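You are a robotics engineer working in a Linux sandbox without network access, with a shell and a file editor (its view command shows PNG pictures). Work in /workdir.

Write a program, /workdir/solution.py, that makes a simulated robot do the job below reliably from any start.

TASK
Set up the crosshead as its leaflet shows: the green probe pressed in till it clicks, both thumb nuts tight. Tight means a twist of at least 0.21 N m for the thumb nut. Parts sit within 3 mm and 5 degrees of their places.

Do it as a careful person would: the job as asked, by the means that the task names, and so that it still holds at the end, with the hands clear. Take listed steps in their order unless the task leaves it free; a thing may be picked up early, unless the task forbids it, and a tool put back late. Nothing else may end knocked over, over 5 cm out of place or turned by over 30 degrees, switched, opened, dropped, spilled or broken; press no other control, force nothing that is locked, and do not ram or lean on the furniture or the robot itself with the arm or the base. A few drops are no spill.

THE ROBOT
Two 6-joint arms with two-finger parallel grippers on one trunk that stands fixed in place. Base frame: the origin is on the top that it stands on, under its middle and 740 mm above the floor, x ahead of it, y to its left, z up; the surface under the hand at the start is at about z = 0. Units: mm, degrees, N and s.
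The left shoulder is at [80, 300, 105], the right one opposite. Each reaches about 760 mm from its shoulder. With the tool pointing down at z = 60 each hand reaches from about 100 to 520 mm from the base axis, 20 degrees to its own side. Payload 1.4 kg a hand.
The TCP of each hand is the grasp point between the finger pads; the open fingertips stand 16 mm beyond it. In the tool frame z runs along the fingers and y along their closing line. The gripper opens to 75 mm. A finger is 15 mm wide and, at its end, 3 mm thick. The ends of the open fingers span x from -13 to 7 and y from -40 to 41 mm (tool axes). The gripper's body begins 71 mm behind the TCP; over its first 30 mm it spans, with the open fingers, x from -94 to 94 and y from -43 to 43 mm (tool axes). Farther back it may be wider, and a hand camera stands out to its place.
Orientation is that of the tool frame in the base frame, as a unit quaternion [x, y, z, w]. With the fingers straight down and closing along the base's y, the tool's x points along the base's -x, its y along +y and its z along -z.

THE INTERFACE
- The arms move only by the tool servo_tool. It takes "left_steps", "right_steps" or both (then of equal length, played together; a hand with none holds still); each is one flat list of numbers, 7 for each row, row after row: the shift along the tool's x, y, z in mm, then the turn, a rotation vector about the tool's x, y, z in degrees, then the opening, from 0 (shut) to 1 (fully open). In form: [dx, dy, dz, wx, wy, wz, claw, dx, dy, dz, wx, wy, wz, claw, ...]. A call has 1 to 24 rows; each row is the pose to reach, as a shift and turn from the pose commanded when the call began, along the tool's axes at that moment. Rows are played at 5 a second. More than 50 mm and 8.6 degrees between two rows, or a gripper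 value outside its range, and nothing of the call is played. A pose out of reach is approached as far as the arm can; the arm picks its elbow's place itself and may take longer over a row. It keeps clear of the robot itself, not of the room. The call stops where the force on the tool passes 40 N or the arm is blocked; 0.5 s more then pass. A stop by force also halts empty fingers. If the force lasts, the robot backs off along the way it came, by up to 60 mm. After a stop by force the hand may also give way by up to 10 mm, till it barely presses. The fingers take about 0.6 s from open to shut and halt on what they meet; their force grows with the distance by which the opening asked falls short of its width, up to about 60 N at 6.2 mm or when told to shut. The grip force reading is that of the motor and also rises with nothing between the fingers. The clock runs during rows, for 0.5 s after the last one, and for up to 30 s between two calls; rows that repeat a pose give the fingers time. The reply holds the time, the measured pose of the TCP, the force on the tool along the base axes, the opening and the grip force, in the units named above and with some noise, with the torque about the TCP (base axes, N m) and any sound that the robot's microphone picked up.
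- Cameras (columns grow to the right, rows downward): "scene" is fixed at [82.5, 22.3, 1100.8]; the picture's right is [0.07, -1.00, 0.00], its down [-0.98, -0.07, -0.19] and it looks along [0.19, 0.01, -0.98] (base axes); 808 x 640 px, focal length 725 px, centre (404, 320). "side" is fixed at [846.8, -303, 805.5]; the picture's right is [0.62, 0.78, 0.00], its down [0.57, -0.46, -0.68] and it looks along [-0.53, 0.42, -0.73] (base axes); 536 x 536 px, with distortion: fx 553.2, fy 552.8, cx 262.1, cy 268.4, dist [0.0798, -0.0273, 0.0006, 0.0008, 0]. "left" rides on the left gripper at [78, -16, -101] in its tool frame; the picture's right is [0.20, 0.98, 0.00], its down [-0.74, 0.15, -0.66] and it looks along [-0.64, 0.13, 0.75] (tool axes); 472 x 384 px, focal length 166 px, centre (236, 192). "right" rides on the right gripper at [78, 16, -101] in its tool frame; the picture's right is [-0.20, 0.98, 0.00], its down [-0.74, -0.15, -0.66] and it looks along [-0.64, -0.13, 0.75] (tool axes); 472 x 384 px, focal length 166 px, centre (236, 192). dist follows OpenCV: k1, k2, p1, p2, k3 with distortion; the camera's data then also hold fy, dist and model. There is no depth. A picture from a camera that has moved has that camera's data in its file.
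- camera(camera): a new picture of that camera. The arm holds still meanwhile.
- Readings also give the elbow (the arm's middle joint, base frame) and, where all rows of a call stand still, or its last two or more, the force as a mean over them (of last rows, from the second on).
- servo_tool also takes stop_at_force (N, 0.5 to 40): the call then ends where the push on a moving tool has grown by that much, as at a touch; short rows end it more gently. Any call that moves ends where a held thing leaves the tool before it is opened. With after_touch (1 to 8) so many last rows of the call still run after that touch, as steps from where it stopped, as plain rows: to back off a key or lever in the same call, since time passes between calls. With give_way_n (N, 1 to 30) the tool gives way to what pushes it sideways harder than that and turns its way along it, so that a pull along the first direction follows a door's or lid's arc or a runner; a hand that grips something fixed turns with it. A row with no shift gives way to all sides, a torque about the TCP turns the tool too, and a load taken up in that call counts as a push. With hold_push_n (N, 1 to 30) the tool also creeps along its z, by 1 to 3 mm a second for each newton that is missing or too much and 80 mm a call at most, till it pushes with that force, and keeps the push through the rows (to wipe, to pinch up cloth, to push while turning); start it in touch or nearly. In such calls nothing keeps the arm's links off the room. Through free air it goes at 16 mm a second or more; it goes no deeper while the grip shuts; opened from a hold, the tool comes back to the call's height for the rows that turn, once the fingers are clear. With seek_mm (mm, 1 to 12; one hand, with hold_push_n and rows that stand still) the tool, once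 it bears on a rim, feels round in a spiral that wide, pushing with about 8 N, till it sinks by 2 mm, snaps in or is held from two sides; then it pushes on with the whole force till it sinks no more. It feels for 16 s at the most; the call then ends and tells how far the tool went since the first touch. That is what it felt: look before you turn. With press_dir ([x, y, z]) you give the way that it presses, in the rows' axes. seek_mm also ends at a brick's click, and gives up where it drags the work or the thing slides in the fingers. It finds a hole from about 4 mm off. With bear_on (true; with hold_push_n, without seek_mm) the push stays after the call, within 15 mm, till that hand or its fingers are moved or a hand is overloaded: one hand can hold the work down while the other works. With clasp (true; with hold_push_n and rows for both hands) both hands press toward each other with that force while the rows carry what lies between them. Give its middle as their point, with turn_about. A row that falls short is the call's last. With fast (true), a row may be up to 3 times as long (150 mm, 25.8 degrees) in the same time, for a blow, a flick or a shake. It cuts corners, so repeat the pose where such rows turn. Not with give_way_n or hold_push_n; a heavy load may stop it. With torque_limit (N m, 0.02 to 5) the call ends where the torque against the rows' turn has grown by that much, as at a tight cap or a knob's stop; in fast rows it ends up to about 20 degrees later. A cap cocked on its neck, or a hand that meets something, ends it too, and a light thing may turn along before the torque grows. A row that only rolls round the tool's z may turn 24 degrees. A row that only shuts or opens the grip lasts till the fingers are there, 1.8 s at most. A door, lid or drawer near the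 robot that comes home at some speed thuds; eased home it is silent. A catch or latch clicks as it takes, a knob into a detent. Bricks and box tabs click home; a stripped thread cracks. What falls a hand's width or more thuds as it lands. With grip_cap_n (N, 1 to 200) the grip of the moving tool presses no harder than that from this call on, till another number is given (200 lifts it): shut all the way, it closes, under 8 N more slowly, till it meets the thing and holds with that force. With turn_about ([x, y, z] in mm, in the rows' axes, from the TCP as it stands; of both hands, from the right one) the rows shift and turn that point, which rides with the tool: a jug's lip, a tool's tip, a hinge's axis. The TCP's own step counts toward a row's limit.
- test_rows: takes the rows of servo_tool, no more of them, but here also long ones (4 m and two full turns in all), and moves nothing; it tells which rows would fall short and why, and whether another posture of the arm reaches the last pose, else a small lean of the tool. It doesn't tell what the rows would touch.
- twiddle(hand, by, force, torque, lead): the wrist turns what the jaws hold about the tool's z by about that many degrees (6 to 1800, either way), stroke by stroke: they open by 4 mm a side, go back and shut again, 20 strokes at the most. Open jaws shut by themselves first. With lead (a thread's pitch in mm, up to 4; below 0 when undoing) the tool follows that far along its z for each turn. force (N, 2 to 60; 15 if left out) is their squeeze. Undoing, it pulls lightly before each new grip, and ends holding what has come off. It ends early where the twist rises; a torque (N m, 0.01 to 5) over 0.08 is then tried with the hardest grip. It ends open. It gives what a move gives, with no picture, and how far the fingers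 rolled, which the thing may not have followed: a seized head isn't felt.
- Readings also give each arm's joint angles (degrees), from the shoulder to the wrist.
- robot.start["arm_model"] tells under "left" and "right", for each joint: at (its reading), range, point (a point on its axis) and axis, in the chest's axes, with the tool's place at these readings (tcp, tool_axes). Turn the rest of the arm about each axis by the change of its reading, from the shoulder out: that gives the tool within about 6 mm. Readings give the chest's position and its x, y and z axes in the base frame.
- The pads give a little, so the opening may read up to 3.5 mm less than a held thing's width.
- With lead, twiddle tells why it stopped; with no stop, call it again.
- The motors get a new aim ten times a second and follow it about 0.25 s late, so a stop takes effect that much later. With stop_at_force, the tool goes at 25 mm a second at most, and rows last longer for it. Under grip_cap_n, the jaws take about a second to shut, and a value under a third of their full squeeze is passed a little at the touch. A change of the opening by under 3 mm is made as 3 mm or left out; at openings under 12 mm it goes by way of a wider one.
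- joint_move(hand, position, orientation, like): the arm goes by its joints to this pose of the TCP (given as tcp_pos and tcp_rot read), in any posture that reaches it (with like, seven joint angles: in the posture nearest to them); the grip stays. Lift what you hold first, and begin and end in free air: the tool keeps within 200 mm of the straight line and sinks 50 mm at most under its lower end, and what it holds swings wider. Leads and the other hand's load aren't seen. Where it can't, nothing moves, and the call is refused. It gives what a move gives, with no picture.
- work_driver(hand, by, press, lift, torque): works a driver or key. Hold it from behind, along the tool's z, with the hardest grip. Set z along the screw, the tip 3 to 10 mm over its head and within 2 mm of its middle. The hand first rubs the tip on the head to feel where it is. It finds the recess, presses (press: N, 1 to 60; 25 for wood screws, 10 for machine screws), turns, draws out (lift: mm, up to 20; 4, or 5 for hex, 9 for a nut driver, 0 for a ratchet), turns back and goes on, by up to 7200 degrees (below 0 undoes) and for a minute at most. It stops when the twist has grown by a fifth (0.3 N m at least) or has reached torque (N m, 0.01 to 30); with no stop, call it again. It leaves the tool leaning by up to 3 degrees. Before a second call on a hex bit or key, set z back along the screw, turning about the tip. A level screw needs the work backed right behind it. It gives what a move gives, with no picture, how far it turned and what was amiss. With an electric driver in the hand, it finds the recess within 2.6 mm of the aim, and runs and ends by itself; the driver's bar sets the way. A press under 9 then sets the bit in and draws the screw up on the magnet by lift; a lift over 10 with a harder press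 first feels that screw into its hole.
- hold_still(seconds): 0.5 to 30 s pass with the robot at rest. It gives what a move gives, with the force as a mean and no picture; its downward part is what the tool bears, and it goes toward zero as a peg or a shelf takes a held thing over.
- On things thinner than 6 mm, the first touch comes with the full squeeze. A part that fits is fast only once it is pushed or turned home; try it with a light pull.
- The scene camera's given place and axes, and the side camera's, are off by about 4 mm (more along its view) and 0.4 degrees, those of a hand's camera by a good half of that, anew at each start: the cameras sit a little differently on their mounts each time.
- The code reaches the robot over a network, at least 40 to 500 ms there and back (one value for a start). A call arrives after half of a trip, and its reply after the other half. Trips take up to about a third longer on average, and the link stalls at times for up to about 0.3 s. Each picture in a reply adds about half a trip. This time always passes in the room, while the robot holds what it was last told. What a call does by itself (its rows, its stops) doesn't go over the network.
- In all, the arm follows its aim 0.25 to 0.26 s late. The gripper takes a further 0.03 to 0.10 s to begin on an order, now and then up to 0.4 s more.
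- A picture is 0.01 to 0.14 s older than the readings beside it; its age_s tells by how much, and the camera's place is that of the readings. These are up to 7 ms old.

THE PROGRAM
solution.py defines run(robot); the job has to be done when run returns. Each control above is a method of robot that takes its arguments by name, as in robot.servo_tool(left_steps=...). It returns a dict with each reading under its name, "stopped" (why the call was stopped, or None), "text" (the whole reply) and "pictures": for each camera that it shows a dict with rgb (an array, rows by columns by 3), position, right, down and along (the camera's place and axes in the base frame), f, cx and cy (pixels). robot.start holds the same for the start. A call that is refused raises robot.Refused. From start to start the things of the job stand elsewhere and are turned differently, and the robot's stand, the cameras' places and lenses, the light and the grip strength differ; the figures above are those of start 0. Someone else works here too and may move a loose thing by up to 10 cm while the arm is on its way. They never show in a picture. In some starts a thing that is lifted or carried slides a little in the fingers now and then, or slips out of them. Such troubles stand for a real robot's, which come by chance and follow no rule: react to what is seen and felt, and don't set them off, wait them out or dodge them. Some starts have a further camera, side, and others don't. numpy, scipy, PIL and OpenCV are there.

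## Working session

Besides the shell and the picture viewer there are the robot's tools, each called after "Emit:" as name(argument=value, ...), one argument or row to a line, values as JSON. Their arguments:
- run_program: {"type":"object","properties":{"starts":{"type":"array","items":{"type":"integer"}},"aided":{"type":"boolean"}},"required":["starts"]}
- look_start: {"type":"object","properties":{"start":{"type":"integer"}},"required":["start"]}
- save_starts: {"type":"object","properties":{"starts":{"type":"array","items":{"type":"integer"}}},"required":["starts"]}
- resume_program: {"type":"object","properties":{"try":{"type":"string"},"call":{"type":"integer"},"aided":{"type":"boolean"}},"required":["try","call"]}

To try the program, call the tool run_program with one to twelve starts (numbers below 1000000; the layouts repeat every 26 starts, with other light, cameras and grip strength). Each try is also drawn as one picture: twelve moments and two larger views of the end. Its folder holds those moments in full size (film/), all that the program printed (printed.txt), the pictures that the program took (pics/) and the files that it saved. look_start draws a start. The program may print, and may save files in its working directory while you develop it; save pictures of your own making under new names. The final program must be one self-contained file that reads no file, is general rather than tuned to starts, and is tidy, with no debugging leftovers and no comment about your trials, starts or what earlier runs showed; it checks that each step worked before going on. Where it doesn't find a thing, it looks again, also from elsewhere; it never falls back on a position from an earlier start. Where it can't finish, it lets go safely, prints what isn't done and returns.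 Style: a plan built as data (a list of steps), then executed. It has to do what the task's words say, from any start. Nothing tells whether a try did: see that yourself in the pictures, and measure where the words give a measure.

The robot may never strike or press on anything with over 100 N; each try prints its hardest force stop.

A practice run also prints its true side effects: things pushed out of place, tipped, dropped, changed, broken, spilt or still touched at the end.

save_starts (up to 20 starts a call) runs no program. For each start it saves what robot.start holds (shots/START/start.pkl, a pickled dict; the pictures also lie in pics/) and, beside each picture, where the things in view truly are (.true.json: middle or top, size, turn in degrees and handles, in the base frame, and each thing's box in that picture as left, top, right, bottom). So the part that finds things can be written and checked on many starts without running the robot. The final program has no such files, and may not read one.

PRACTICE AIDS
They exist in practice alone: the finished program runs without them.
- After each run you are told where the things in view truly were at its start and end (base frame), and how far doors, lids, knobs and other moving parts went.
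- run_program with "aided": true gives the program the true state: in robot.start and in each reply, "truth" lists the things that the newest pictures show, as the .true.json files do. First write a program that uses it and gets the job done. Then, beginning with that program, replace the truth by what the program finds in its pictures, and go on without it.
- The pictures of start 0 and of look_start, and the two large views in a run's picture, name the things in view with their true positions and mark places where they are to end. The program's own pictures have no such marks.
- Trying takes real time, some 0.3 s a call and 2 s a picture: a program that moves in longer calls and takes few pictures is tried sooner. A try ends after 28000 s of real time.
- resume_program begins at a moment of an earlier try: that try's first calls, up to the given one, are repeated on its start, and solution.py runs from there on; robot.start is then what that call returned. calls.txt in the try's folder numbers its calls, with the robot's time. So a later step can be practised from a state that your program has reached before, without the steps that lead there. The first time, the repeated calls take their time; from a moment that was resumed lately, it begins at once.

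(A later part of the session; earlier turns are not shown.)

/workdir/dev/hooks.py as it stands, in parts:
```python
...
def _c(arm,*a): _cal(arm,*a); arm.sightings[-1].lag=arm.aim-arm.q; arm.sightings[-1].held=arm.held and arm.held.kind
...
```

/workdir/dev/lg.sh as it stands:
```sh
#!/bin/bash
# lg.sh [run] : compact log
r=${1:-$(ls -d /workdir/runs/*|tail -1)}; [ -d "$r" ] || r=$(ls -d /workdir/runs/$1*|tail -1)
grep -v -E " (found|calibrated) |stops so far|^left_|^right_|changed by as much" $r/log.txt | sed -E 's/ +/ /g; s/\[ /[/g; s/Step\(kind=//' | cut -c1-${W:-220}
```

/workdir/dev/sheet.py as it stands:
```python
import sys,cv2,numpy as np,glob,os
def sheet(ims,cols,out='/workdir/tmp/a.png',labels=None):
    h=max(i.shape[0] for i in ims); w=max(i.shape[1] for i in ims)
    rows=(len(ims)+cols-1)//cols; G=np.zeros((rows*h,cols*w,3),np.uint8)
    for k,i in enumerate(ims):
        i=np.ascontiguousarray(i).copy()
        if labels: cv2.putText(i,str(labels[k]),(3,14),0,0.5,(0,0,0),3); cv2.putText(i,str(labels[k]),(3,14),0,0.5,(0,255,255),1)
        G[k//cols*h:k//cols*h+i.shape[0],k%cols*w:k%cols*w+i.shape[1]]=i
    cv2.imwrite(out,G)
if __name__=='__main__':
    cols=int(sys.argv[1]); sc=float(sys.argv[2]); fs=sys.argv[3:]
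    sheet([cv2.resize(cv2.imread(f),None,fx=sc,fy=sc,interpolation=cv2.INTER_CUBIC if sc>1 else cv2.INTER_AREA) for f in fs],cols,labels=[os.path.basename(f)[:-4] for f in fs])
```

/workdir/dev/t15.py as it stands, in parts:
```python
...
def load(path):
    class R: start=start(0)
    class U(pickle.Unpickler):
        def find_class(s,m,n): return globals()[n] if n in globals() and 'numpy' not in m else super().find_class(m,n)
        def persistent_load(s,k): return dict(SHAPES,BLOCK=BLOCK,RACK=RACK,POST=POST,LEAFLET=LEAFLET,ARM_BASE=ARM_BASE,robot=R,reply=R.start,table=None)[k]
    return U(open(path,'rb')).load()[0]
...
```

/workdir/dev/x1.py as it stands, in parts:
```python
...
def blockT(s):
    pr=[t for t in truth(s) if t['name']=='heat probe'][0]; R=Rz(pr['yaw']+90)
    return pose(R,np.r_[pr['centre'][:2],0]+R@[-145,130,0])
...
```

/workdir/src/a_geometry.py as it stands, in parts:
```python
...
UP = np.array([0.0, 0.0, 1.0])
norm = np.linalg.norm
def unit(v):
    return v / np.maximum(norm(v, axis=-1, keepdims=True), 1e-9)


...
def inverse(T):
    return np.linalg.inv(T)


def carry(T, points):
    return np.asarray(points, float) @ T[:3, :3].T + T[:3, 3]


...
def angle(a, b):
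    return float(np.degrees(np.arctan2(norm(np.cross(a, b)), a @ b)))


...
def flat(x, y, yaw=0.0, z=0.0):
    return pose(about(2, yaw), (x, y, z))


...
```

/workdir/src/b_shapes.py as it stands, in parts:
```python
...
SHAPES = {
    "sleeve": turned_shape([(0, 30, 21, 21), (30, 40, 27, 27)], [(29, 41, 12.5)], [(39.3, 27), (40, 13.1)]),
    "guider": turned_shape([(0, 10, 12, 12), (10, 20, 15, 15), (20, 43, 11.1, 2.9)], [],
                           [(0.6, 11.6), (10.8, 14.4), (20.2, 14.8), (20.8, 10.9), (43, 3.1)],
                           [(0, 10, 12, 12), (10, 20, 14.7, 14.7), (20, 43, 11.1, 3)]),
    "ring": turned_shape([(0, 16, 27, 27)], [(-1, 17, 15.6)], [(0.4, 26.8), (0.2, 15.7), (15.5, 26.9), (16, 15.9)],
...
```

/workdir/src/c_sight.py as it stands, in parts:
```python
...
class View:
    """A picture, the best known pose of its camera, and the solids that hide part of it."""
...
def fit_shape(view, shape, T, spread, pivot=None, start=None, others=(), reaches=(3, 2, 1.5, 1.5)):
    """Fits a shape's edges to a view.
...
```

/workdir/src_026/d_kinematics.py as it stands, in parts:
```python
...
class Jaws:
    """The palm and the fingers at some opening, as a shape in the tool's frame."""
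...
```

```bash
cd /workdir/dev; cat > t34.py <<'E'
from lib import *
from x1 import blockT
import re
for run in sorted(glob.glob('../runs/032_*')):
    s=int(run.split('start')[1]); F=pickle.load(open(run+'/fits.pkl','rb')); B=blockT(s)
    last=None
    for f in F:
        if f['tag']=='locate block': last=f
        if f['tag'] in('grip heater','slid heater','grip probe','slid probe') and last and last['call']==f['call'] and f['truth']:
            k=f['tag'].split()[1]; h=29 if k=='heater' else 23
            c=carry(inverse(last['T']),carry(f['T'],h*UP))
            ts=[carry(inverse(B),t['centre']) for t in f['truth'] if k in t['name']]
            if not ts: continue
            t=min(ts,key=lambda t:norm(t-c)); tt=[x['tilt'] for x in f['truth'] if k in x['name'] and norm(carry(inverse(B),x['centre'])-t)<.1][0]
            tool=inverse(last['T'])@f['tool']; hd=unit(np.cross(tool[:3,1],UP)); hd*=np.sign(hd@(t-carry(inverse(last['T']),f['cam'][:3,3])))
            e=c-t
            print(s,f['i'],f['tag'],'tool tilt %.0f'%angle(tool[:3,2],-UP),'agree %.2f'%f['agree'],'z %.0f'%t[2],'err along %.1f across %.1f up %.1f'%(e@hd,e@np.cross(UP,hd),e[2]),'tilt est %.1f true %d'%(angle(f['T'][:3,2],last['T'][:3,2]),tt))
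E
python t34.py
```

```text
12 75 grip heater tool tilt 5 agree 0.69 z 111 err along 0.7 across 0.3 up -1.2 tilt est 0.4 true 0
12 85 grip heater tool tilt 5 agree 0.76 z 108 err along 0.2 across 0.2 up -0.5 tilt est 0.3 true 0
12 95 grip heater tool tilt 45 agree 0.64 z 111 err along -0.4 across -0.5 up 1.0 tilt est 0.6 true 1
12 96 slid heater tool tilt 45 agree 0.69 z 111 err along -4.0 across -1.1 up 0.9 tilt est 7.4 true 1
12 106 grip heater tool tilt 45 agree 0.74 z 112 err along -1.3 across 0.4 up 1.6 tilt est 0.6 true 0
12 116 grip probe tool tilt 25 agree 0.67 z 106 err along -0.2 across -0.0 up 0.8 tilt est 0.6 true 0
13 68 grip heater tool tilt 35 agree 0.87 z 109 err along -0.3 across 0.6 up 0.7 tilt est 0.8 true 1
13 78 grip heater tool tilt 44 agree 0.78 z 109 err along 0.2 across 0.2 up 1.2 tilt est 0.7 true 1
13 88 grip heater tool tilt 35 agree 0.89 z 110 err along -1.4 across 0.4 up 1.0 tilt est 0.6 true 0
14 68 grip heater tool tilt 5 agree 0.71 z 110 err along 0.0 across 0.7 up 0.5 tilt est 0.6 true 1
14 78 grip heater tool tilt 5 agree 0.74 z 109 err along -0.9 across 0.5 up 1.1 tilt est 0.5 true 1
14 88 grip heater tool tilt 35 agree 0.75 z 108 err along -3.5 across -0.0 up 2.3 tilt est 0.3 true 0
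14 91 grip heater tool tilt 36 agree 0.79 z 99 err along 2.1 across -0.0 up -0.0 tilt est 1.1 true 2
14 100 grip heater tool tilt 64 agree 0.74 z 107 err along -3.2 across 1.8 up -0.7 tilt est 0.3 true 0
14 103 grip heater tool tilt 65 agree 0.76 z 99 err along -6.4 across 2.5 up -0.0 tilt est 1.0 true 1
14 105 grip heater tool tilt 66 agree 0.68 z 99 err along -4.5 across -0.2 up 0.0 tilt est 0.9 true 1
14 107 grip heater tool tilt 65 agree 0.72 z 99 err along -7.2 across 2.5 up -0.0 tilt est 0.6 true 1
14 109 grip heater tool tilt 66 agree 0.68 z 99 err along -4.7 across 0.4 up 0.0 tilt est 1.5 true 1
14 111 grip heater tool tilt 65 agree 0.72 z 99 err along -7.7 across 1.1 up -0.0 tilt est 0.1 true 1
14 113 grip heater tool tilt 66 agree 0.71 z 99 err along -8.4 across 2.1 up -0.0 tilt est 1.2 true 2
14 115 grip heater tool tilt 66 agree 0.68 z 99 err along -9.2 across 2.6 up -0.0 tilt est 1.2 true 2
14 117 grip heater tool tilt 65 agree 0.65 z 99 err along -7.7 across 2.9 up 0.0 tilt est 0.6 true 1
14 119 grip heater tool tilt 65 agree 0.74 z 99 err along -9.0 across 2.4 up -0.0 tilt est 0.4 true 1
14 121 grip heater tool tilt 66 agree 0.66 z 99 err along -8.6 across 2.6 up 0.0 tilt est 1.2 true 2
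14 123 grip heater tool tilt 65 agree 0.74 z 99 err along -9.5 across 2.6 up 0.0 tilt est 0.5 true 1
14 125 grip heater tool tilt 65 agree 0.72 z 99 err along -9.1 across 2.4 up -0.0 tilt est 0.9 true 2
18 70 grip heater tool tilt 5 agree 0.91 z 112 err along 0.1 across 0.3 up 0.0 tilt est 0.5 true 0
18 80 grip heater tool tilt 5 agree 0.90 z 109 err along 0.4 across 0.7 up 0.2 tilt est 0.4 true 0
18 99 grip heater tool tilt 65 agree 0.52 z 110 err along 5.9 across 1.5 up 1.1 tilt est 0.1 true 9
18 100 slid heater tool tilt 65 agree 0.57 z 110 err along 5.3 across 1.5 up 1.0 tilt est 4.8 true 9
18 103 grip heater tool tilt 66 agree 0.41 z 99 err along 13.8 across 0.2 up 0.6 tilt est 0.5 true 9
19 69 grip heater tool tilt 5 agree 0.64 z 110 err along -1.3 across -0.1 up 1.3 tilt est 0.2 true 1
19 70 slid heater tool tilt 5 agree 0.75 z 110 err along 0.5 across 0.1 up -0.8 tilt est 1.5 true 1
19 79 grip heater tool tilt 5 agree 0.72 z 109 err along -0.9 across -0.6 up 2.2 tilt est 0.2 true 1
19 89 grip heater tool tilt 49 agree 0.73 z 107 err along -2.9 across -0.8 up 1.8 tilt est 0.6 true 2
19 92 grip heater tool tilt 51 agree 0.67 z 99 err along 2.1 across -0.0 up 0.1 tilt est 1.2 true 1
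19 101 grip heater tool tilt 45 agree 0.88 z 112 err along 0.4 across -0.4 up 1.3 tilt est 0.6 true 0
19 111 grip probe tool tilt 30 agree 0.79 z 102 err along -2.3 across -0.9 up 2.5 tilt est 0.4 true 1
19 114 grip probe tool tilt 31 agree 0.76 z 93 err along 1.0 across 0.2 up -0.0 tilt est 0.8 true 1
19 116 grip probe tool tilt 30 agree 0.82 z 93 err along 1.6 across 0.3 up 0.0 tilt est 0.3 true 1
21 69 grip heater tool tilt 6 agree 0.81 z 112 err along 0.5 across 0.9 up 0.0 tilt est 0.4 true 0
21 79 grip heater tool tilt 5 agree 0.81 z 112 err along 0.5 across 0.4 up -0.4 tilt est 0.4 true 0
21 89 grip heater tool tilt 34 agree 0.92 z 111 err along 0.5 across 0.2 up 0.8 tilt est 0.1 true 0
21 99 grip heater tool tilt 35 agree 0.77 z 110 err along -0.6 across 0.2 up 2.0 tilt est 0.2 true 0
21 109 grip probe tool tilt 39 agree 0.89 z 104 err along -1.6 across 0.4 up 1.2 tilt est 0.7 true 1
21 112 grip probe tool tilt 41 agree 0.93 z 93 err along 1.1 across 0.2 up -0.0 tilt est 1.0 true 2
4 70 grip heater tool tilt 6 agree 0.93 z 112 err along 0.3 across 0.2 up -0.4 tilt est 0.4 true 0
4 80 grip heater tool tilt 5 agree 0.91 z 111 err along 0.2 across -0.2 up 0.3 tilt est 0.1 true 1
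4 90 grip heater tool tilt 35 agree 0.89 z 110 err along -0.1 across -0.2 up 0.9 tilt est 0.5 true 0
4 100 grip heater tool tilt 19 agree 0.91 z 113 err along 0.4 across 0.1 up -1.2 tilt est 0.4 true 1
4 110 grip probe tool tilt 40 agree 0.82 z 103 err along -1.7 across 0.6 up 1.5 tilt est 0.5 true 0
4 113 grip probe tool tilt 41 agree 0.84 z 93 err along 1.3 across -0.3 up 0.0 tilt est 0.7 true 2
5 77 grip heater tool tilt 5 agree 0.77 z 112 err along 0.5 across 0.1 up -0.0 tilt est 0.6 true 0
5 87 grip heater tool tilt 5 agree 0.87 z 113 err along 0.2 across 0.6 up -0.4 tilt est 0.4 true 0
5 97 grip heater tool tilt 34 agree 0.69 z 108 err along -0.8 across 0.3 up 2.3 tilt est 1.0 true 1
5 107 grip heater tool tilt 50 agree 0.54 z 107 err along -4.3 across -0.0 up 2.5 tilt est 0.2 true 0
5 108 slid heater tool tilt 50 agree 0.70 z 107 err along -2.3 across 0.2 up 1.4 tilt est 5.9 true 0
5 112 grip heater tool tilt 47 agree 0.60 z 86 err along -2.2 across 0.6 up 1.7 tilt est 2.8 true 5
5 113 slid heater tool tilt 47 agree 0.67 z 86 err along -1.5 across 0.8 up 1.4 tilt est 1.8 true 5
5 116 grip heater tool tilt 43 agree 0.57 z 65 err along -5.5 across 0.7 up 2.3 tilt est 1.1 true 1
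5 117 slid heater tool tilt 43 agree 0.54 z 65 err along -6.7 across 0.4 up 8.3 tilt est 10.1 true 1
5 119 grip heater tool tilt 45 agree 0.53 z 99 err along 1.8 across 0.9 up 0.1 tilt est 0.6 true 3
5 121 grip heater tool tilt 45 agree 0.51 z 99 err along 2.7 across 0.2 up 0.0 tilt est 0.7 true 3
5 130 grip probe tool tilt 39 agree 0.68 z 102 err along -1.8 across 0.4 up 2.0 tilt est 0.7 true 1
5 134 grip probe tool tilt 39 agree 0.80 z 84 err along 0.0 across -0.0 up 0.6 tilt est 0.5 true 4
5 136 grip probe tool tilt 39 agree 0.75 z 93 err along 3.5 across 0.2 up -0.0 tilt est 0.4 true 4
5 138 grip probe tool tilt 40 agree 0.76 z 93 err along 3.3 across 0.8 up -0.0 tilt est 0.3 true 4
5 140 grip probe tool tilt 40 agree 0.66 z 93 err along 4.9 across 1.4 up 0.0 tilt est 0.2 true 4
5 142 grip probe tool tilt 40 agree 0.67 z 93 err along 5.7 across 0.7 up 0.0 tilt est 0.3 true 4
5 144 grip probe tool tilt 40 agree 0.62 z 93 err along 6.2 across 0.9 up 0.0 tilt est 0.5 true 4
5 146 grip probe tool tilt 40 agree 0.65 z 93 err along 5.4 across 0.4 up -0.0 tilt est 0.4 true 3
5 148 grip probe tool tilt 40 agree 0.63 z 93 err along 5.8 across 1.2 up 0.0 tilt est 0.1 true 4
5 150 grip probe tool tilt 40 agree 0.65 z 93 err along 5.4 across 0.9 up -0.0 tilt est 0.6 true 3
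5 152 grip probe tool tilt 40 agree 0.60 z 93 err along 5.9 across 1.4 up 0.0 tilt est 0.2 true 4
5 154 grip probe tool tilt 40 agree 0.70 z 93 err along 5.9 across 1.1 up 0.0 tilt est 0.4 true 4
5 156 grip probe tool tilt 41 agree 0.56 z 93 err along 5.8 across 1.3 up 0.0 tilt est 0.3 true 3
6 76 grip heater tool tilt 5 agree 0.88 z 111 err along -0.4 across 1.0 up 1.2 tilt est 0.3 true 1
6 86 grip heater tool tilt 5 agree 0.76 z 111 err along 0.4 across 0.6 up -0.4 tilt est 0.6 true 0
6 96 grip heater tool tilt 35 agree 0.88 z 111 err along 0.2 across 0.4 up 0.4 tilt est 0.3 true 0
6 106 grip heater tool tilt 45 agree 0.82 z 110 err along -2.0 across 0.3 up 1.6 tilt est 0.4 true 1
6 109 grip heater tool tilt 46 agree 0.83 z 99 err along 1.6 across -0.1 up -0.0 tilt est 0.3 true 0
6 111 grip heater tool tilt 46 agree 0.80 z 99 err along 2.3 across 0.2 up 0.0 tilt est 0.5 true 1
6 120 grip probe tool tilt 40 agree 0.93 z 104 err along -0.8 across 0.3 up 1.3 tilt est 0.8 true 1
6 123 grip probe tool tilt 41 agree 0.85 z 93 err along 1.9 across 0.2 up -0.0 tilt est 1.1 true 2
8 70 grip heater tool tilt 5 agree 0.83 z 113 err along 0.7 across -0.0 up -0.5 tilt est 0.3 true 0
8 80 grip heater tool tilt 5 agree 0.89 z 113 err along -0.1 across -0.1 up -0.1 tilt est 0.4 true 0
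8 90 grip heater tool tilt 49 agree 0.78 z 109 err along -1.3 across -0.3 up 1.1 tilt est 0.8 true 1
8 100 grip heater tool tilt 35 agree 0.85 z 110 err along -0.5 across -0.1 up 1.1 tilt est 0.4 true 1
8 110 grip probe tool tilt 40 agree 0.88 z 105 err along -1.8 across 0.2 up 1.3 tilt est 0.3 true 0
8 113 grip probe tool tilt 41 agree 0.83 z 93 err along 1.0 across -0.2 up 0.0 tilt est 1.0 true 2
9 72 grip heater tool tilt 5 agree 0.89 z 111 err along -0.5 across 0.3 up 0.3 tilt est 0.7 true 0
9 82 grip heater tool tilt 60 agree 0.69 z 113 err along 2.6 across -0.4 up -0.1 tilt est 1.0 true 1
9 85 grip heater tool tilt 60 agree 0.64 z 99 err along 0.4 across -0.8 up 0.0 tilt est 0.8 true 1
9 94 grip heater tool tilt 35 agree 0.78 z 109 err along -0.3 across 0.5 up 1.1 tilt est 0.3 true 0
9 104 grip heater tool tilt 40 agree 0.75 z 112 err along -0.6 across 0.2 up 1.1 tilt est 0.8 true 1
9 107 grip heater tool tilt 41 agree 0.73 z 99 err along 1.3 across -0.6 up -0.0 tilt est 0.7 true 2
9 116 grip probe tool tilt 40 agree 0.88 z 105 err along -1.7 across -0.4 up 1.0 tilt est 0.6 true 0
9 119 grip probe tool tilt 41 agree 0.81 z 93 err along 1.7 across 0.5 up 0.0 tilt est 0.9 true 2
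9 121 grip probe tool tilt 40 agree 0.90 z 93 err along 2.0 across 0.6 up 0.0 tilt est 0.6 true 1
9 123 grip probe tool tilt 40 agree 0.90 z 93 err along 2.6 across 0.5 up 0.0 tilt est 0.8 true 1
9 125 grip probe tool tilt 40 agree 0.83 z 93 err along 1.9 across -0.3 up 0.0 tilt est 0.5 true 1
9 127 grip probe tool tilt 41 agree 0.79 z 93 err along 1.5 across -0.0 up 0.0 tilt est 0.8 true 1
9 129 grip probe tool tilt 41 agree 0.89 z 93 err along 1.3 across -0.1 up 0.0 tilt est 0.9 true 2
9 131 grip probe tool tilt 41 agree 0.90 z 93 err along 2.0 across -0.1 up -0.0 tilt est 1.3 true 2
9 133 grip probe tool tilt 41 agree 0.86 z 93 err along 2.4 across 0.3 up 0.0 tilt est 0.5 true 2
```

```bash
cd /workdir/dev; cat >> lib.py <<'E'
def picture_of(run,f,_c={}):
    if run not in _c:
        _c[run]=[(fn,json.load(open(fn))) for fn in sorted(glob.glob(run+'/pics/*[t].json')) if 'true' not in fn]
    c=[(fn,P) for fn,P in _c[run] if norm(np.array(P['position'])-f['given'])<1e-3]
    if not c: return None
    fn,P=c[0]; P=dict(P,rgb=cv2.imread(fn[:-4]+'png')[:,:,::-1].copy())
    return View(P,f['cam'],[(Jaws(f['width']),f['tool'])])
E
cat > t35.py <<'E'
from lib import *
from x1 import blockT
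rows=[]
for run in sorted(glob.glob('../runs/032_*')):
    s=int(run.split('start')[1]); F=pickle.load(open(run+'/fits.pkl','rb')); B=blockT(s)
    last=None
    for f in F:
        if f['tag']=='locate block': last=f
        if f['tag'] in('grip heater','grip probe') and last and last['call']==f['call'] and f['truth']:
            k=f['tag'].split()[1]; h=29 if k=='heater' else 23
            cen=lambda T: carry(inverse(last['T']),carry(T,h*UP))
            ts=[carry(inverse(B),t['centre']) for t in f['truth'] if k in t['name']]
            if not ts: continue
            t=min(ts,key=lambda t:norm(t-cen(f['T']))); tt=[x['tilt'] for x in f['truth'] if k in x['name'] and norm(carry(inverse(B),x['centre'])-t)<.1][0]
            if t[2]<101: continue
            view=picture_of(run,f)
            if view is None: continue
            tool=inverse(last['T'])@f['tool']; cam=carry(inverse(last['T']),f['cam'][:3,3]); ray=unit(t-cam); side=unit(np.cross(UP,ray)); upv=np.cross(ray,side)
            out=[]
            for T in (f['T'],):
                e=cen(T)-t; out+=[e@ray,e@side,e@upv]
            fit=fit_shape(view,SHAPES[k],f['T'],np.array([10,10,10,.3,.3,.3]),pivot=f['T']@flat(0,0,0,h),reaches=(2,1.5,1.5,1.5)); e=cen(fit.T)-t; out+=[e@ray,fit.agreement]
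            fit=fit_shape(view,SHAPES[k],f['T'],np.array([10,10,10,10,10,.3]),pivot=f['T']@flat(0,0,0,h),reaches=(2,1.5,1.5,1.5)); e=cen(fit.T)-t; ax=inverse(last['T'])[:3,:3]@fit.T[:3,2]; out+=[e@ray,np.degrees(ax@unit(ray*(1,1,0))),fit.agreement]
            print(s,f['i'],k,'tilt %.0f'%angle(tool[:3,2],-UP),'ag %.2f'%f['agree'],'| now ray %.1f side %.1f up %.1f | free ray %.1f ag %.2f | +tilt ray %.1f lean %.1f ag %.2f'%tuple(out),'true',tt)
E
python t35.py
```

```text
12 75 heater tilt 5 ag 0.69 | now ray 1.4 side 0.2 up -0.1 | free ray 5.4 ag 0.72 | +tilt ray 4.8 lean 1.4 ag 0.74 true 0
12 85 heater tilt 5 ag 0.76 | now ray 0.6 side 0.2 up -0.1 | free ray 2.2 ag 0.74 | +tilt ray 4.3 lean 1.9 ag 0.78 true 0
12 95 heater tilt 45 ag 0.64 | now ray -0.7 side -0.5 up 0.8 | free ray -3.5 ag 0.60 | +tilt ray -6.0 lean -5.1 ag 0.64 true 1
12 106 heater tilt 45 ag 0.74 | now ray -1.8 side 0.2 up 1.1 | free ray -4.8 ag 0.73 | +tilt ray -3.0 lean -3.2 ag 0.78 true 0
12 116 probe tilt 25 ag 0.67 | now ray -0.6 side 0.0 up 0.6 | free ray -0.8 ag 0.65 | +tilt ray 0.2 lean 1.2 ag 0.64 true 0
13 68 heater tilt 35 ag 0.87 | now ray -0.5 side 0.6 up 0.5 | free ray 0.1 ag 0.85 | +tilt ray -0.1 lean 0.8 ag 0.83 true 1
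13 78 heater tilt 44 ag 0.78 | now ray -0.1 side 0.1 up 1.2 | free ray 2.1 ag 0.84 | +tilt ray 2.8 lean 1.3 ag 0.81 true 1
13 88 heater tilt 35 ag 0.89 | now ray -1.7 side 0.2 up 0.3 | free ray -1.3 ag 0.89 | +tilt ray -1.4 lean -0.9 ag 0.90 true 0
14 68 heater tilt 5 ag 0.71 | now ray -0.5 side 0.7 up 0.2 | free ray 3.2 ag 0.75 | +tilt ray 4.3 lean 1.8 ag 0.81 true 1
14 78 heater tilt 5 ag 0.74 | now ray -1.5 side 0.3 up -0.1 | free ray -0.0 ag 0.72 | +tilt ray -0.5 lean 0.5 ag 0.74 true 1
14 88 heater tilt 35 ag 0.75 | now ray -4.1 side -0.5 up 0.4 | free ray -3.0 ag 0.75 | +tilt ray -3.3 lean -0.4 ag 0.78 true 0
14 100 heater tilt 64 ag 0.74 | now ray -3.4 side 1.4 up -0.7 | free ray -4.9 ag 0.72 | +tilt ray -5.5 lean -0.6 ag 0.72 true 0
18 70 heater tilt 5 ag 0.91 | now ray -0.0 side 0.3 up 0.0 | free ray 0.4 ag 0.91 | +tilt ray 0.8 lean 0.3 ag 0.91 true 0
18 80 heater tilt 5 ag 0.90 | now ray 0.0 side 0.8 up 0.4 | free ray 1.2 ag 0.88 | +tilt ray 1.5 lean 1.1 ag 0.91 true 0
18 99 heater tilt 65 ag 0.52 | now ray 6.0 side 0.8 up 0.9 | free ray 6.2 ag 0.51 | +tilt ray 5.8 lean -3.6 ag 0.55 true 9
19 69 heater tilt 5 ag 0.64 | now ray -1.9 side 0.1 up -0.2 | free ray 2.4 ag 0.70 | +tilt ray 3.0 lean 2.2 ag 0.75 true 1
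19 79 heater tilt 5 ag 0.72 | now ray -2.4 side -0.4 up 0.5 | free ray 0.5 ag 0.70 | +tilt ray 2.9 lean 2.0 ag 0.74 true 1
19 89 heater tilt 49 ag 0.73 | now ray -3.3 side -0.4 up 1.0 | free ray -1.8 ag 0.69 | +tilt ray -6.7 lean 6.2 ag 0.71 true 2
19 101 heater tilt 45 ag 0.88 | now ray -0.0 side -0.4 up 1.4 | free ray -0.1 ag 0.84 | +tilt ray -1.4 lean -1.8 ag 0.86 true 0
19 111 probe tilt 30 ag 0.79 | now ray -3.4 side -0.5 up 0.9 | free ray -2.9 ag 0.79 | +tilt ray -0.9 lean 1.7 ag 0.81 true 1
21 69 heater tilt 6 ag 0.81 | now ray 0.2 side 1.0 up 0.2 | free ray 1.5 ag 0.82 | +tilt ray 1.8 lean 0.1 ag 0.81 true 0
21 79 heater tilt 5 ag 0.81 | now ray 0.6 side 0.5 up 0.1 | free ray 1.3 ag 0.80 | +tilt ray 1.7 lean 0.8 ag 0.81 true 0
21 89 heater tilt 34 ag 0.92 | now ray 0.0 side 0.3 up 0.9 | free ray -0.3 ag 0.88 | +tilt ray -0.5 lean -1.0 ag 0.89 true 0
21 99 heater tilt 35 ag 0.77 | now ray -1.5 side 0.2 up 1.5 | free ray -1.8 ag 0.77 | +tilt ray -2.0 lean -0.4 ag 0.78 true 0
21 109 probe tilt 39 ag 0.89 | now ray -1.9 side 0.2 up 0.5 | free ray -1.8 ag 0.90 | +tilt ray -2.5 lean 1.3 ag 0.84 true 1
4 70 heater tilt 6 ag 0.93 | now ray 0.5 side 0.3 up 0.0 | free ray 1.2 ag 0.85 | +tilt ray 1.7 lean 0.2 ag 0.85 true 0
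4 80 heater tilt 5 ag 0.91 | now ray -0.1 side -0.2 up 0.4 | free ray 1.0 ag 0.94 | +tilt ray 1.7 lean 0.8 ag 0.94 true 1
4 90 heater tilt 35 ag 0.89 | now ray -0.5 side -0.2 up 0.8 | free ray -0.6 ag 0.90 | +tilt ray -0.9 lean -0.2 ag 0.90 true 0
4 100 heater tilt 19 ag 0.91 | now ray 1.2 side 0.3 up -0.0 | free ray 3.5 ag 0.92 | +tilt ray 3.7 lean 0.6 ag 0.93 true 1
4 110 probe tilt 40 ag 0.82 | now ray -2.2 side 0.4 up 0.8 | free ray -3.2 ag 0.85 | +tilt ray -3.2 lean 2.2 ag 0.88 true 0
5 77 heater tilt 5 ag 0.77 | now ray 0.3 side -0.0 up 0.4 | free ray 1.9 ag 0.76 | +tilt ray 2.7 lean 0.2 ag 0.78 true 0
5 87 heater tilt 5 ag 0.87 | now ray 0.5 side 0.6 up 0.0 | free ray -0.4 ag 0.87 | +tilt ray -0.2 lean 0.2 ag 0.87 true 0
5 97 heater tilt 34 ag 0.69 | now ray -1.8 side 0.4 up 1.7 | free ray -0.4 ag 0.72 | +tilt ray 0.6 lean 2.1 ag 0.71 true 1
5 107 heater tilt 50 ag 0.54 | now ray -4.7 side 0.4 up 1.3 | free ray -4.1 ag 0.54 | +tilt ray -8.4 lean -5.9 ag 0.63 true 0
5 130 probe tilt 39 ag 0.68 | now ray -2.4 side 0.6 up 1.2 | free ray 0.5 ag 0.69 | +tilt ray -1.9 lean -1.3 ag 0.71 true 1
6 76 heater tilt 5 ag 0.88 | now ray -1.4 side 0.9 up 0.2 | free ray 0.8 ag 0.85 | +tilt ray 2.3 lean 1.3 ag 0.88 true 1
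6 86 heater tilt 5 ag 0.76 | now ray 0.4 side 0.6 up -0.0 | free ray 0.7 ag 0.81 | +tilt ray 1.6 lean 0.8 ag 0.88 true 0
6 96 heater tilt 35 ag 0.88 | now ray -0.1 side 0.4 up 0.4 | free ray 0.0 ag 0.89 | +tilt ray -0.3 lean 0.2 ag 0.90 true 0
6 106 heater tilt 45 ag 0.82 | now ray -2.4 side -0.0 up 0.8 | free ray -2.0 ag 0.82 | +tilt ray -2.1 lean -0.2 ag 0.83 true 1
6 120 probe tilt 40 ag 0.93 | now ray -1.2 side 0.2 up 0.9 | free ray -1.3 ag 0.93 | +tilt ray -1.2 lean 0.6 ag 0.97 true 1
8 70 heater tilt 5 ag 0.83 | now ray 0.8 side -0.2 up 0.2 | free ray 2.1 ag 0.83 | +tilt ray 3.2 lean 1.3 ag 0.83 true 0
8 80 heater tilt 5 ag 0.89 | now ray 0.0 side -0.1 up -0.2 | free ray 0.1 ag 0.88 | +tilt ray 1.5 lean 0.7 ag 0.88 true 0
8 90 heater tilt 49 ag 0.78 | now ray -1.6 side -0.1 up 0.7 | free ray -2.3 ag 0.76 | +tilt ray -2.1 lean 1.4 ag 0.78 true 1
8 100 heater tilt 35 ag 0.85 | now ray -0.9 side -0.0 up 0.8 | free ray -0.9 ag 0.85 | +tilt ray -1.2 lean -0.0 ag 0.87 true 1
8 110 probe tilt 40 ag 0.88 | now ray -2.1 side 0.5 up 0.6 | free ray -3.4 ag 0.86 | +tilt ray -3.2 lean 0.2 ag 0.91 true 0
9 72 heater tilt 5 ag 0.89 | now ray -0.5 side 0.4 up -0.2 | free ray 0.8 ag 0.93 | +tilt ray 1.9 lean 1.2 ag 0.92 true 0
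9 82 heater tilt 60 ag 0.69 | now ray 2.7 side -0.1 up -0.0 | free ray 4.5 ag 0.72 | +tilt ray 4.9 lean 1.8 ag 0.76 true 1
9 94 heater tilt 35 ag 0.78 | now ray -0.7 side 0.5 up 0.9 | free ray -0.1 ag 0.79 | +tilt ray -0.4 lean -0.5 ag 0.79 true 0
9 104 heater tilt 40 ag 0.75 | now ray -0.9 side 0.1 up 0.8 | free ray -0.9 ag 0.75 | +tilt ray -1.3 lean -0.6 ag 0.74 true 1
9 116 probe tilt 40 ag 0.88 | now ray -2.0 side -0.3 up 0.2 | free ray -2.9 ag 0.89 | +tilt ray -2.6 lean -0.3 ag 0.86 true 0
```

```bash
cd /workdir; W=150 dev/lg.sh 032_start9 | awk '/STATE 14/{p=1} /STATE 15/{p=0} p' | grep -v -E "locate block|swept" | head -120; cd dev; python sheet.py 5 1 $(for i in 116 119 121 123 125 127 129 131 133 134; do echo ../runs/032_start9/f$i.jpg; done)
```

```text
323 t496 STATE 14 call 323
323 t496 hold probe left 8.37 tilt 40 [3.08 0. 33.54] -30 0 bank 0.00
328 t511 #111 locate probe agree 1.00 n 82
328 t511 sighted probe [491.32 -0.9 17.62] [486.26 3.47 21.99] 0.98
330 t514 #112 locate probe agree 0.85 n 83
330 t514 sighted probe [490.62 1.36 20.42] [487.82 2.47 21.96] 0.77
333 t519 at grasp [0.29 -0.14 -0.69 -0.15 -0.2 0.1 ] [-1.1 0.2 0.9]
334 t520 shut 13.00 60.20 [0.87 -0.11 -0.6 -0.1 -0.04 0.13] [-1.7 0.81 0.07]
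336 t521 TRUTH heat probe [470. -5. 76.] 1
336 t521 #113 grip probe agree 0.76 n 98
338 t526 TRUTH heat probe [283. 124. 105.] 0
338 t526 #116 grip probe agree 0.88 n 105
340 t528 TRUTH heat probe [285. 125. 96.] 1
343 t531 above 0 0 [-0.66 0.2 1.13]
344 t532 peck [1.25 -1.66 0.7 ] [1.42 0.48 -4.3 -0.25 -0.24 -0.18]
345 t534 sank [0.38 -1.91 -0.12] [0.05 -0.67 -4.26 0.21 0.1 0.12]
346 t535 sank [0.32 -1.99 -0.11] [0.22 0.16 -5. -0.03 0.04 -0.03]
347 t535 TRUTH heat probe [286. 124. 93.] 2
347 t535 stopped at [1.92 -1.15 24.88]
347 t535 #119 grip probe agree 0.81 n 95
347 t535 slid [4.92 -0.77 0.01]
351 t539 above 0 0 [-0.05 0.64 2.42]
352 t540 peck [1.25 -1.17 0.95] [0.35 -0.71 -3.65 0.03 -0.3 0.07]
353 t542 sank [-0.17 -2.31 -0.01] [0.35 -0.06 -4.4 0.08 0.12 0.06]
354 t543 sank [-0.6 -3.1 -0.11] [0.64 0.66 -4.99 -0.14 0.12 -0.08]
355 t543 TRUTH heat probe [281. 122. 93.] 1
355 t543 stopped at [-0.55 -2.53 24.23]
355 t543 #121 grip probe agree 0.90 n 94
355 t543 slid [0.07 -2.64 0.02]
358 t546 above 1.80 0 [1.69 0.87 2.6 ]
359 t548 peck [2.5 -0.39 1.13] [0.54 -0.61 -3.75 0.01 -0.35 0.01]
360 t549 sank [0.95 -1.13 0.35] [0.4 -0.46 -4.55 0.17 0.11 0.08]
361 t550 sank [0.6 -1.9 0.04] [0.58 -0.14 -4.24 0.09 0.27 0.09]
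362 t550 stopped at [0.85 -1.8 23.92]
362 t550 #123 grip probe agree 0.90 n 96
362 t550 slid [0.62 -1.84 0.01]
367 t556 above -1.80 0 [-2.05 -0.01 2.07]
368 t557 peck [-1.79 -0.97 1.15] [1.8 -0.23 -4.2 -0.07 -0.17 -0.07]
369 t558 sank [-3.36 -2.66 0.2 ] [0.47 0.85 -4.84 -0.15 0.03 -0.09]
370 t559 sank [-3.37 -2.58 0.22] [-0.07 0.01 -4.97 -0.01 0.01 0.05]
371 t559 TRUTH heat probe [278. 123. 93.] 1
371 t559 stopped at [-3.29 -2.56 24.13]
371 t559 #125 grip probe agree 0.83 n 95
371 t559 slid [-3.21 -2.44 0.03]
377 t566 above 0 1.40 [-0.2 0.52 2.75]
378 t567 peck [0.05 -1.05 0.97] [2.17 0.93 -4.27 -0.34 -0.12 -0.26]
379 t568 sank [-1.59 -2.16 0.24] [1.14 0.9 -4.97 -0.17 0.17 -0.15]
380 t570 sank [-1.64 -2.17 0.14] [-0.11 -0.06 -4.94 0.02 -0.02 0.01]
381 t570 stopped at [-2.07 -2.27 24.04]
381 t570 #127 grip probe agree 0.79 n 93
381 t570 slid [-2.53 -2.32 0.02]
385 t574 above 0 -1.40 [-0.32 -1.12 1.19]
386 t575 peck [1.01 -3.09 0.86] [1.87 0.19 -3.02 -0.12 0.09 -0.06]
387 t576 sank [-0.28 -3.99 -0.17] [0.11 0.07 -4.54 0.04 0.03 0.02]
388 t578 sank [-0.83 -4.62 0.02] [0.71 0.48 -5.26 -0.11 0.1 -0.07]
389 t578 stopped at [-0.52 -4.47 23.94]
389 t578 #129 grip probe agree 0.89 n 91
389 t578 slid [-0.62 -4.44 0.02]
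393 t582 above 3.60 0 [3.94 -0.8 3.16]
394 t583 peck [6.12 -1.6 0.67] [0.07 -1.04 -2.01 0.2 -0.08 0.22]
395 t585 sank [4.11 -2.9 -0.18] [-0.37 -1.46 -4.46 0.43 -0.04 0.29]
396 t586 sank [3.72 -3.76 -0.21] [0.31 0.29 -4.93 -0.05 0.07 -0. ]
397 t586 stopped at [3.86 -3.67 23.8 ]
397 t586 #131 grip probe agree 0.90 n 102
397 t586 slid [3.95 -3.62 -0.01]
400 t589 above -3.60 0 [-4.17 0.02 2.9 ]
401 t591 peck [-2.3 -1.55 0.79] [0.01 -0.14 -3.82 -0.12 -0.47 -0.01]
402 t592 sank [-3.2 -2.02 -0.18] [-0.38 -0.62 -4.33 0.2 -0.01 0.13]
403 t593 sank [-3.3 -2.17 -0.06] [0.48 0.33 -5.06 -0.08 0.1 -0.05]
404 t593 stopped at [-4.04 -2.91 24.26]
404 t593 #133 grip probe agree 0.86 n 97
404 t593 slid [-3.55 -2.88 0.04]
408 t597 above 1.80 1.40 [1.48 2.12 1.57]
409 t599 peck [2.88 1.18 -3.18] [-0.51 -0.33 -0.72 0.05 -0.14 0.07]
410 t600 sank [1.59 0.33 -7.76] [-1.7 -0.29 -1.8 0.23 -0.03 0.15]
411 t602 sank [2.53 0.49 -13.86] [0.36 -1.57 -4.05 0.19 -0.36 0.19]
413 t604 sank [1.53 0.45 -14.69] [0.33 0.21 -4.87 -0.02 0.03 0.01]
414 t605 sank [1.02 -0.92 -14.83] [0.29 0.49 -4.88 -0.08 0.06 -0.01]
415 t605 TRUTH heat probe [282. 125. 78.] 2
415 t605 stopped at [1.31 0.47 9.23]
416 t607 pressed 8 [-1.15 -0.85 -1.46] [-0.06 0.13 -7.07 0.04 0.07 0.05] [0.4 0.1 8.9]
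417 t608 pressed 12 [-2.44 -0.57 -3.49] [-1.16 -0.3 -11.15 0.1 -0.22 0.1 ] [0.7 -0.4 9.6]
418 t610 pressed 16 [-4.17 -0.81 -8.53] [-2.3 1.31 -13.29 -0.19 -0.29 -0.04] [2.9 -1.6 10. ]
419 t611 KEY servo_tool heard snap
419 t611 pressed 20 [-5.49 -0.57 -15.46] [-3.16 -0.26 -14.84 0.26 -0.05 0.24] [1.1 1.1 13.9]
420 t612 seat probe [1.98 0.94 0.26]
423 t615 TRUTH heat probe [283. 125. 69.] 1
423 t615 #136 inspect probe agree 0.93 n 82
423 t615 verified probe 0.93 82 0.32 [0.93 0.89 0.53 0.49 0.38 0.22 0.18 0.28 0.28]
```

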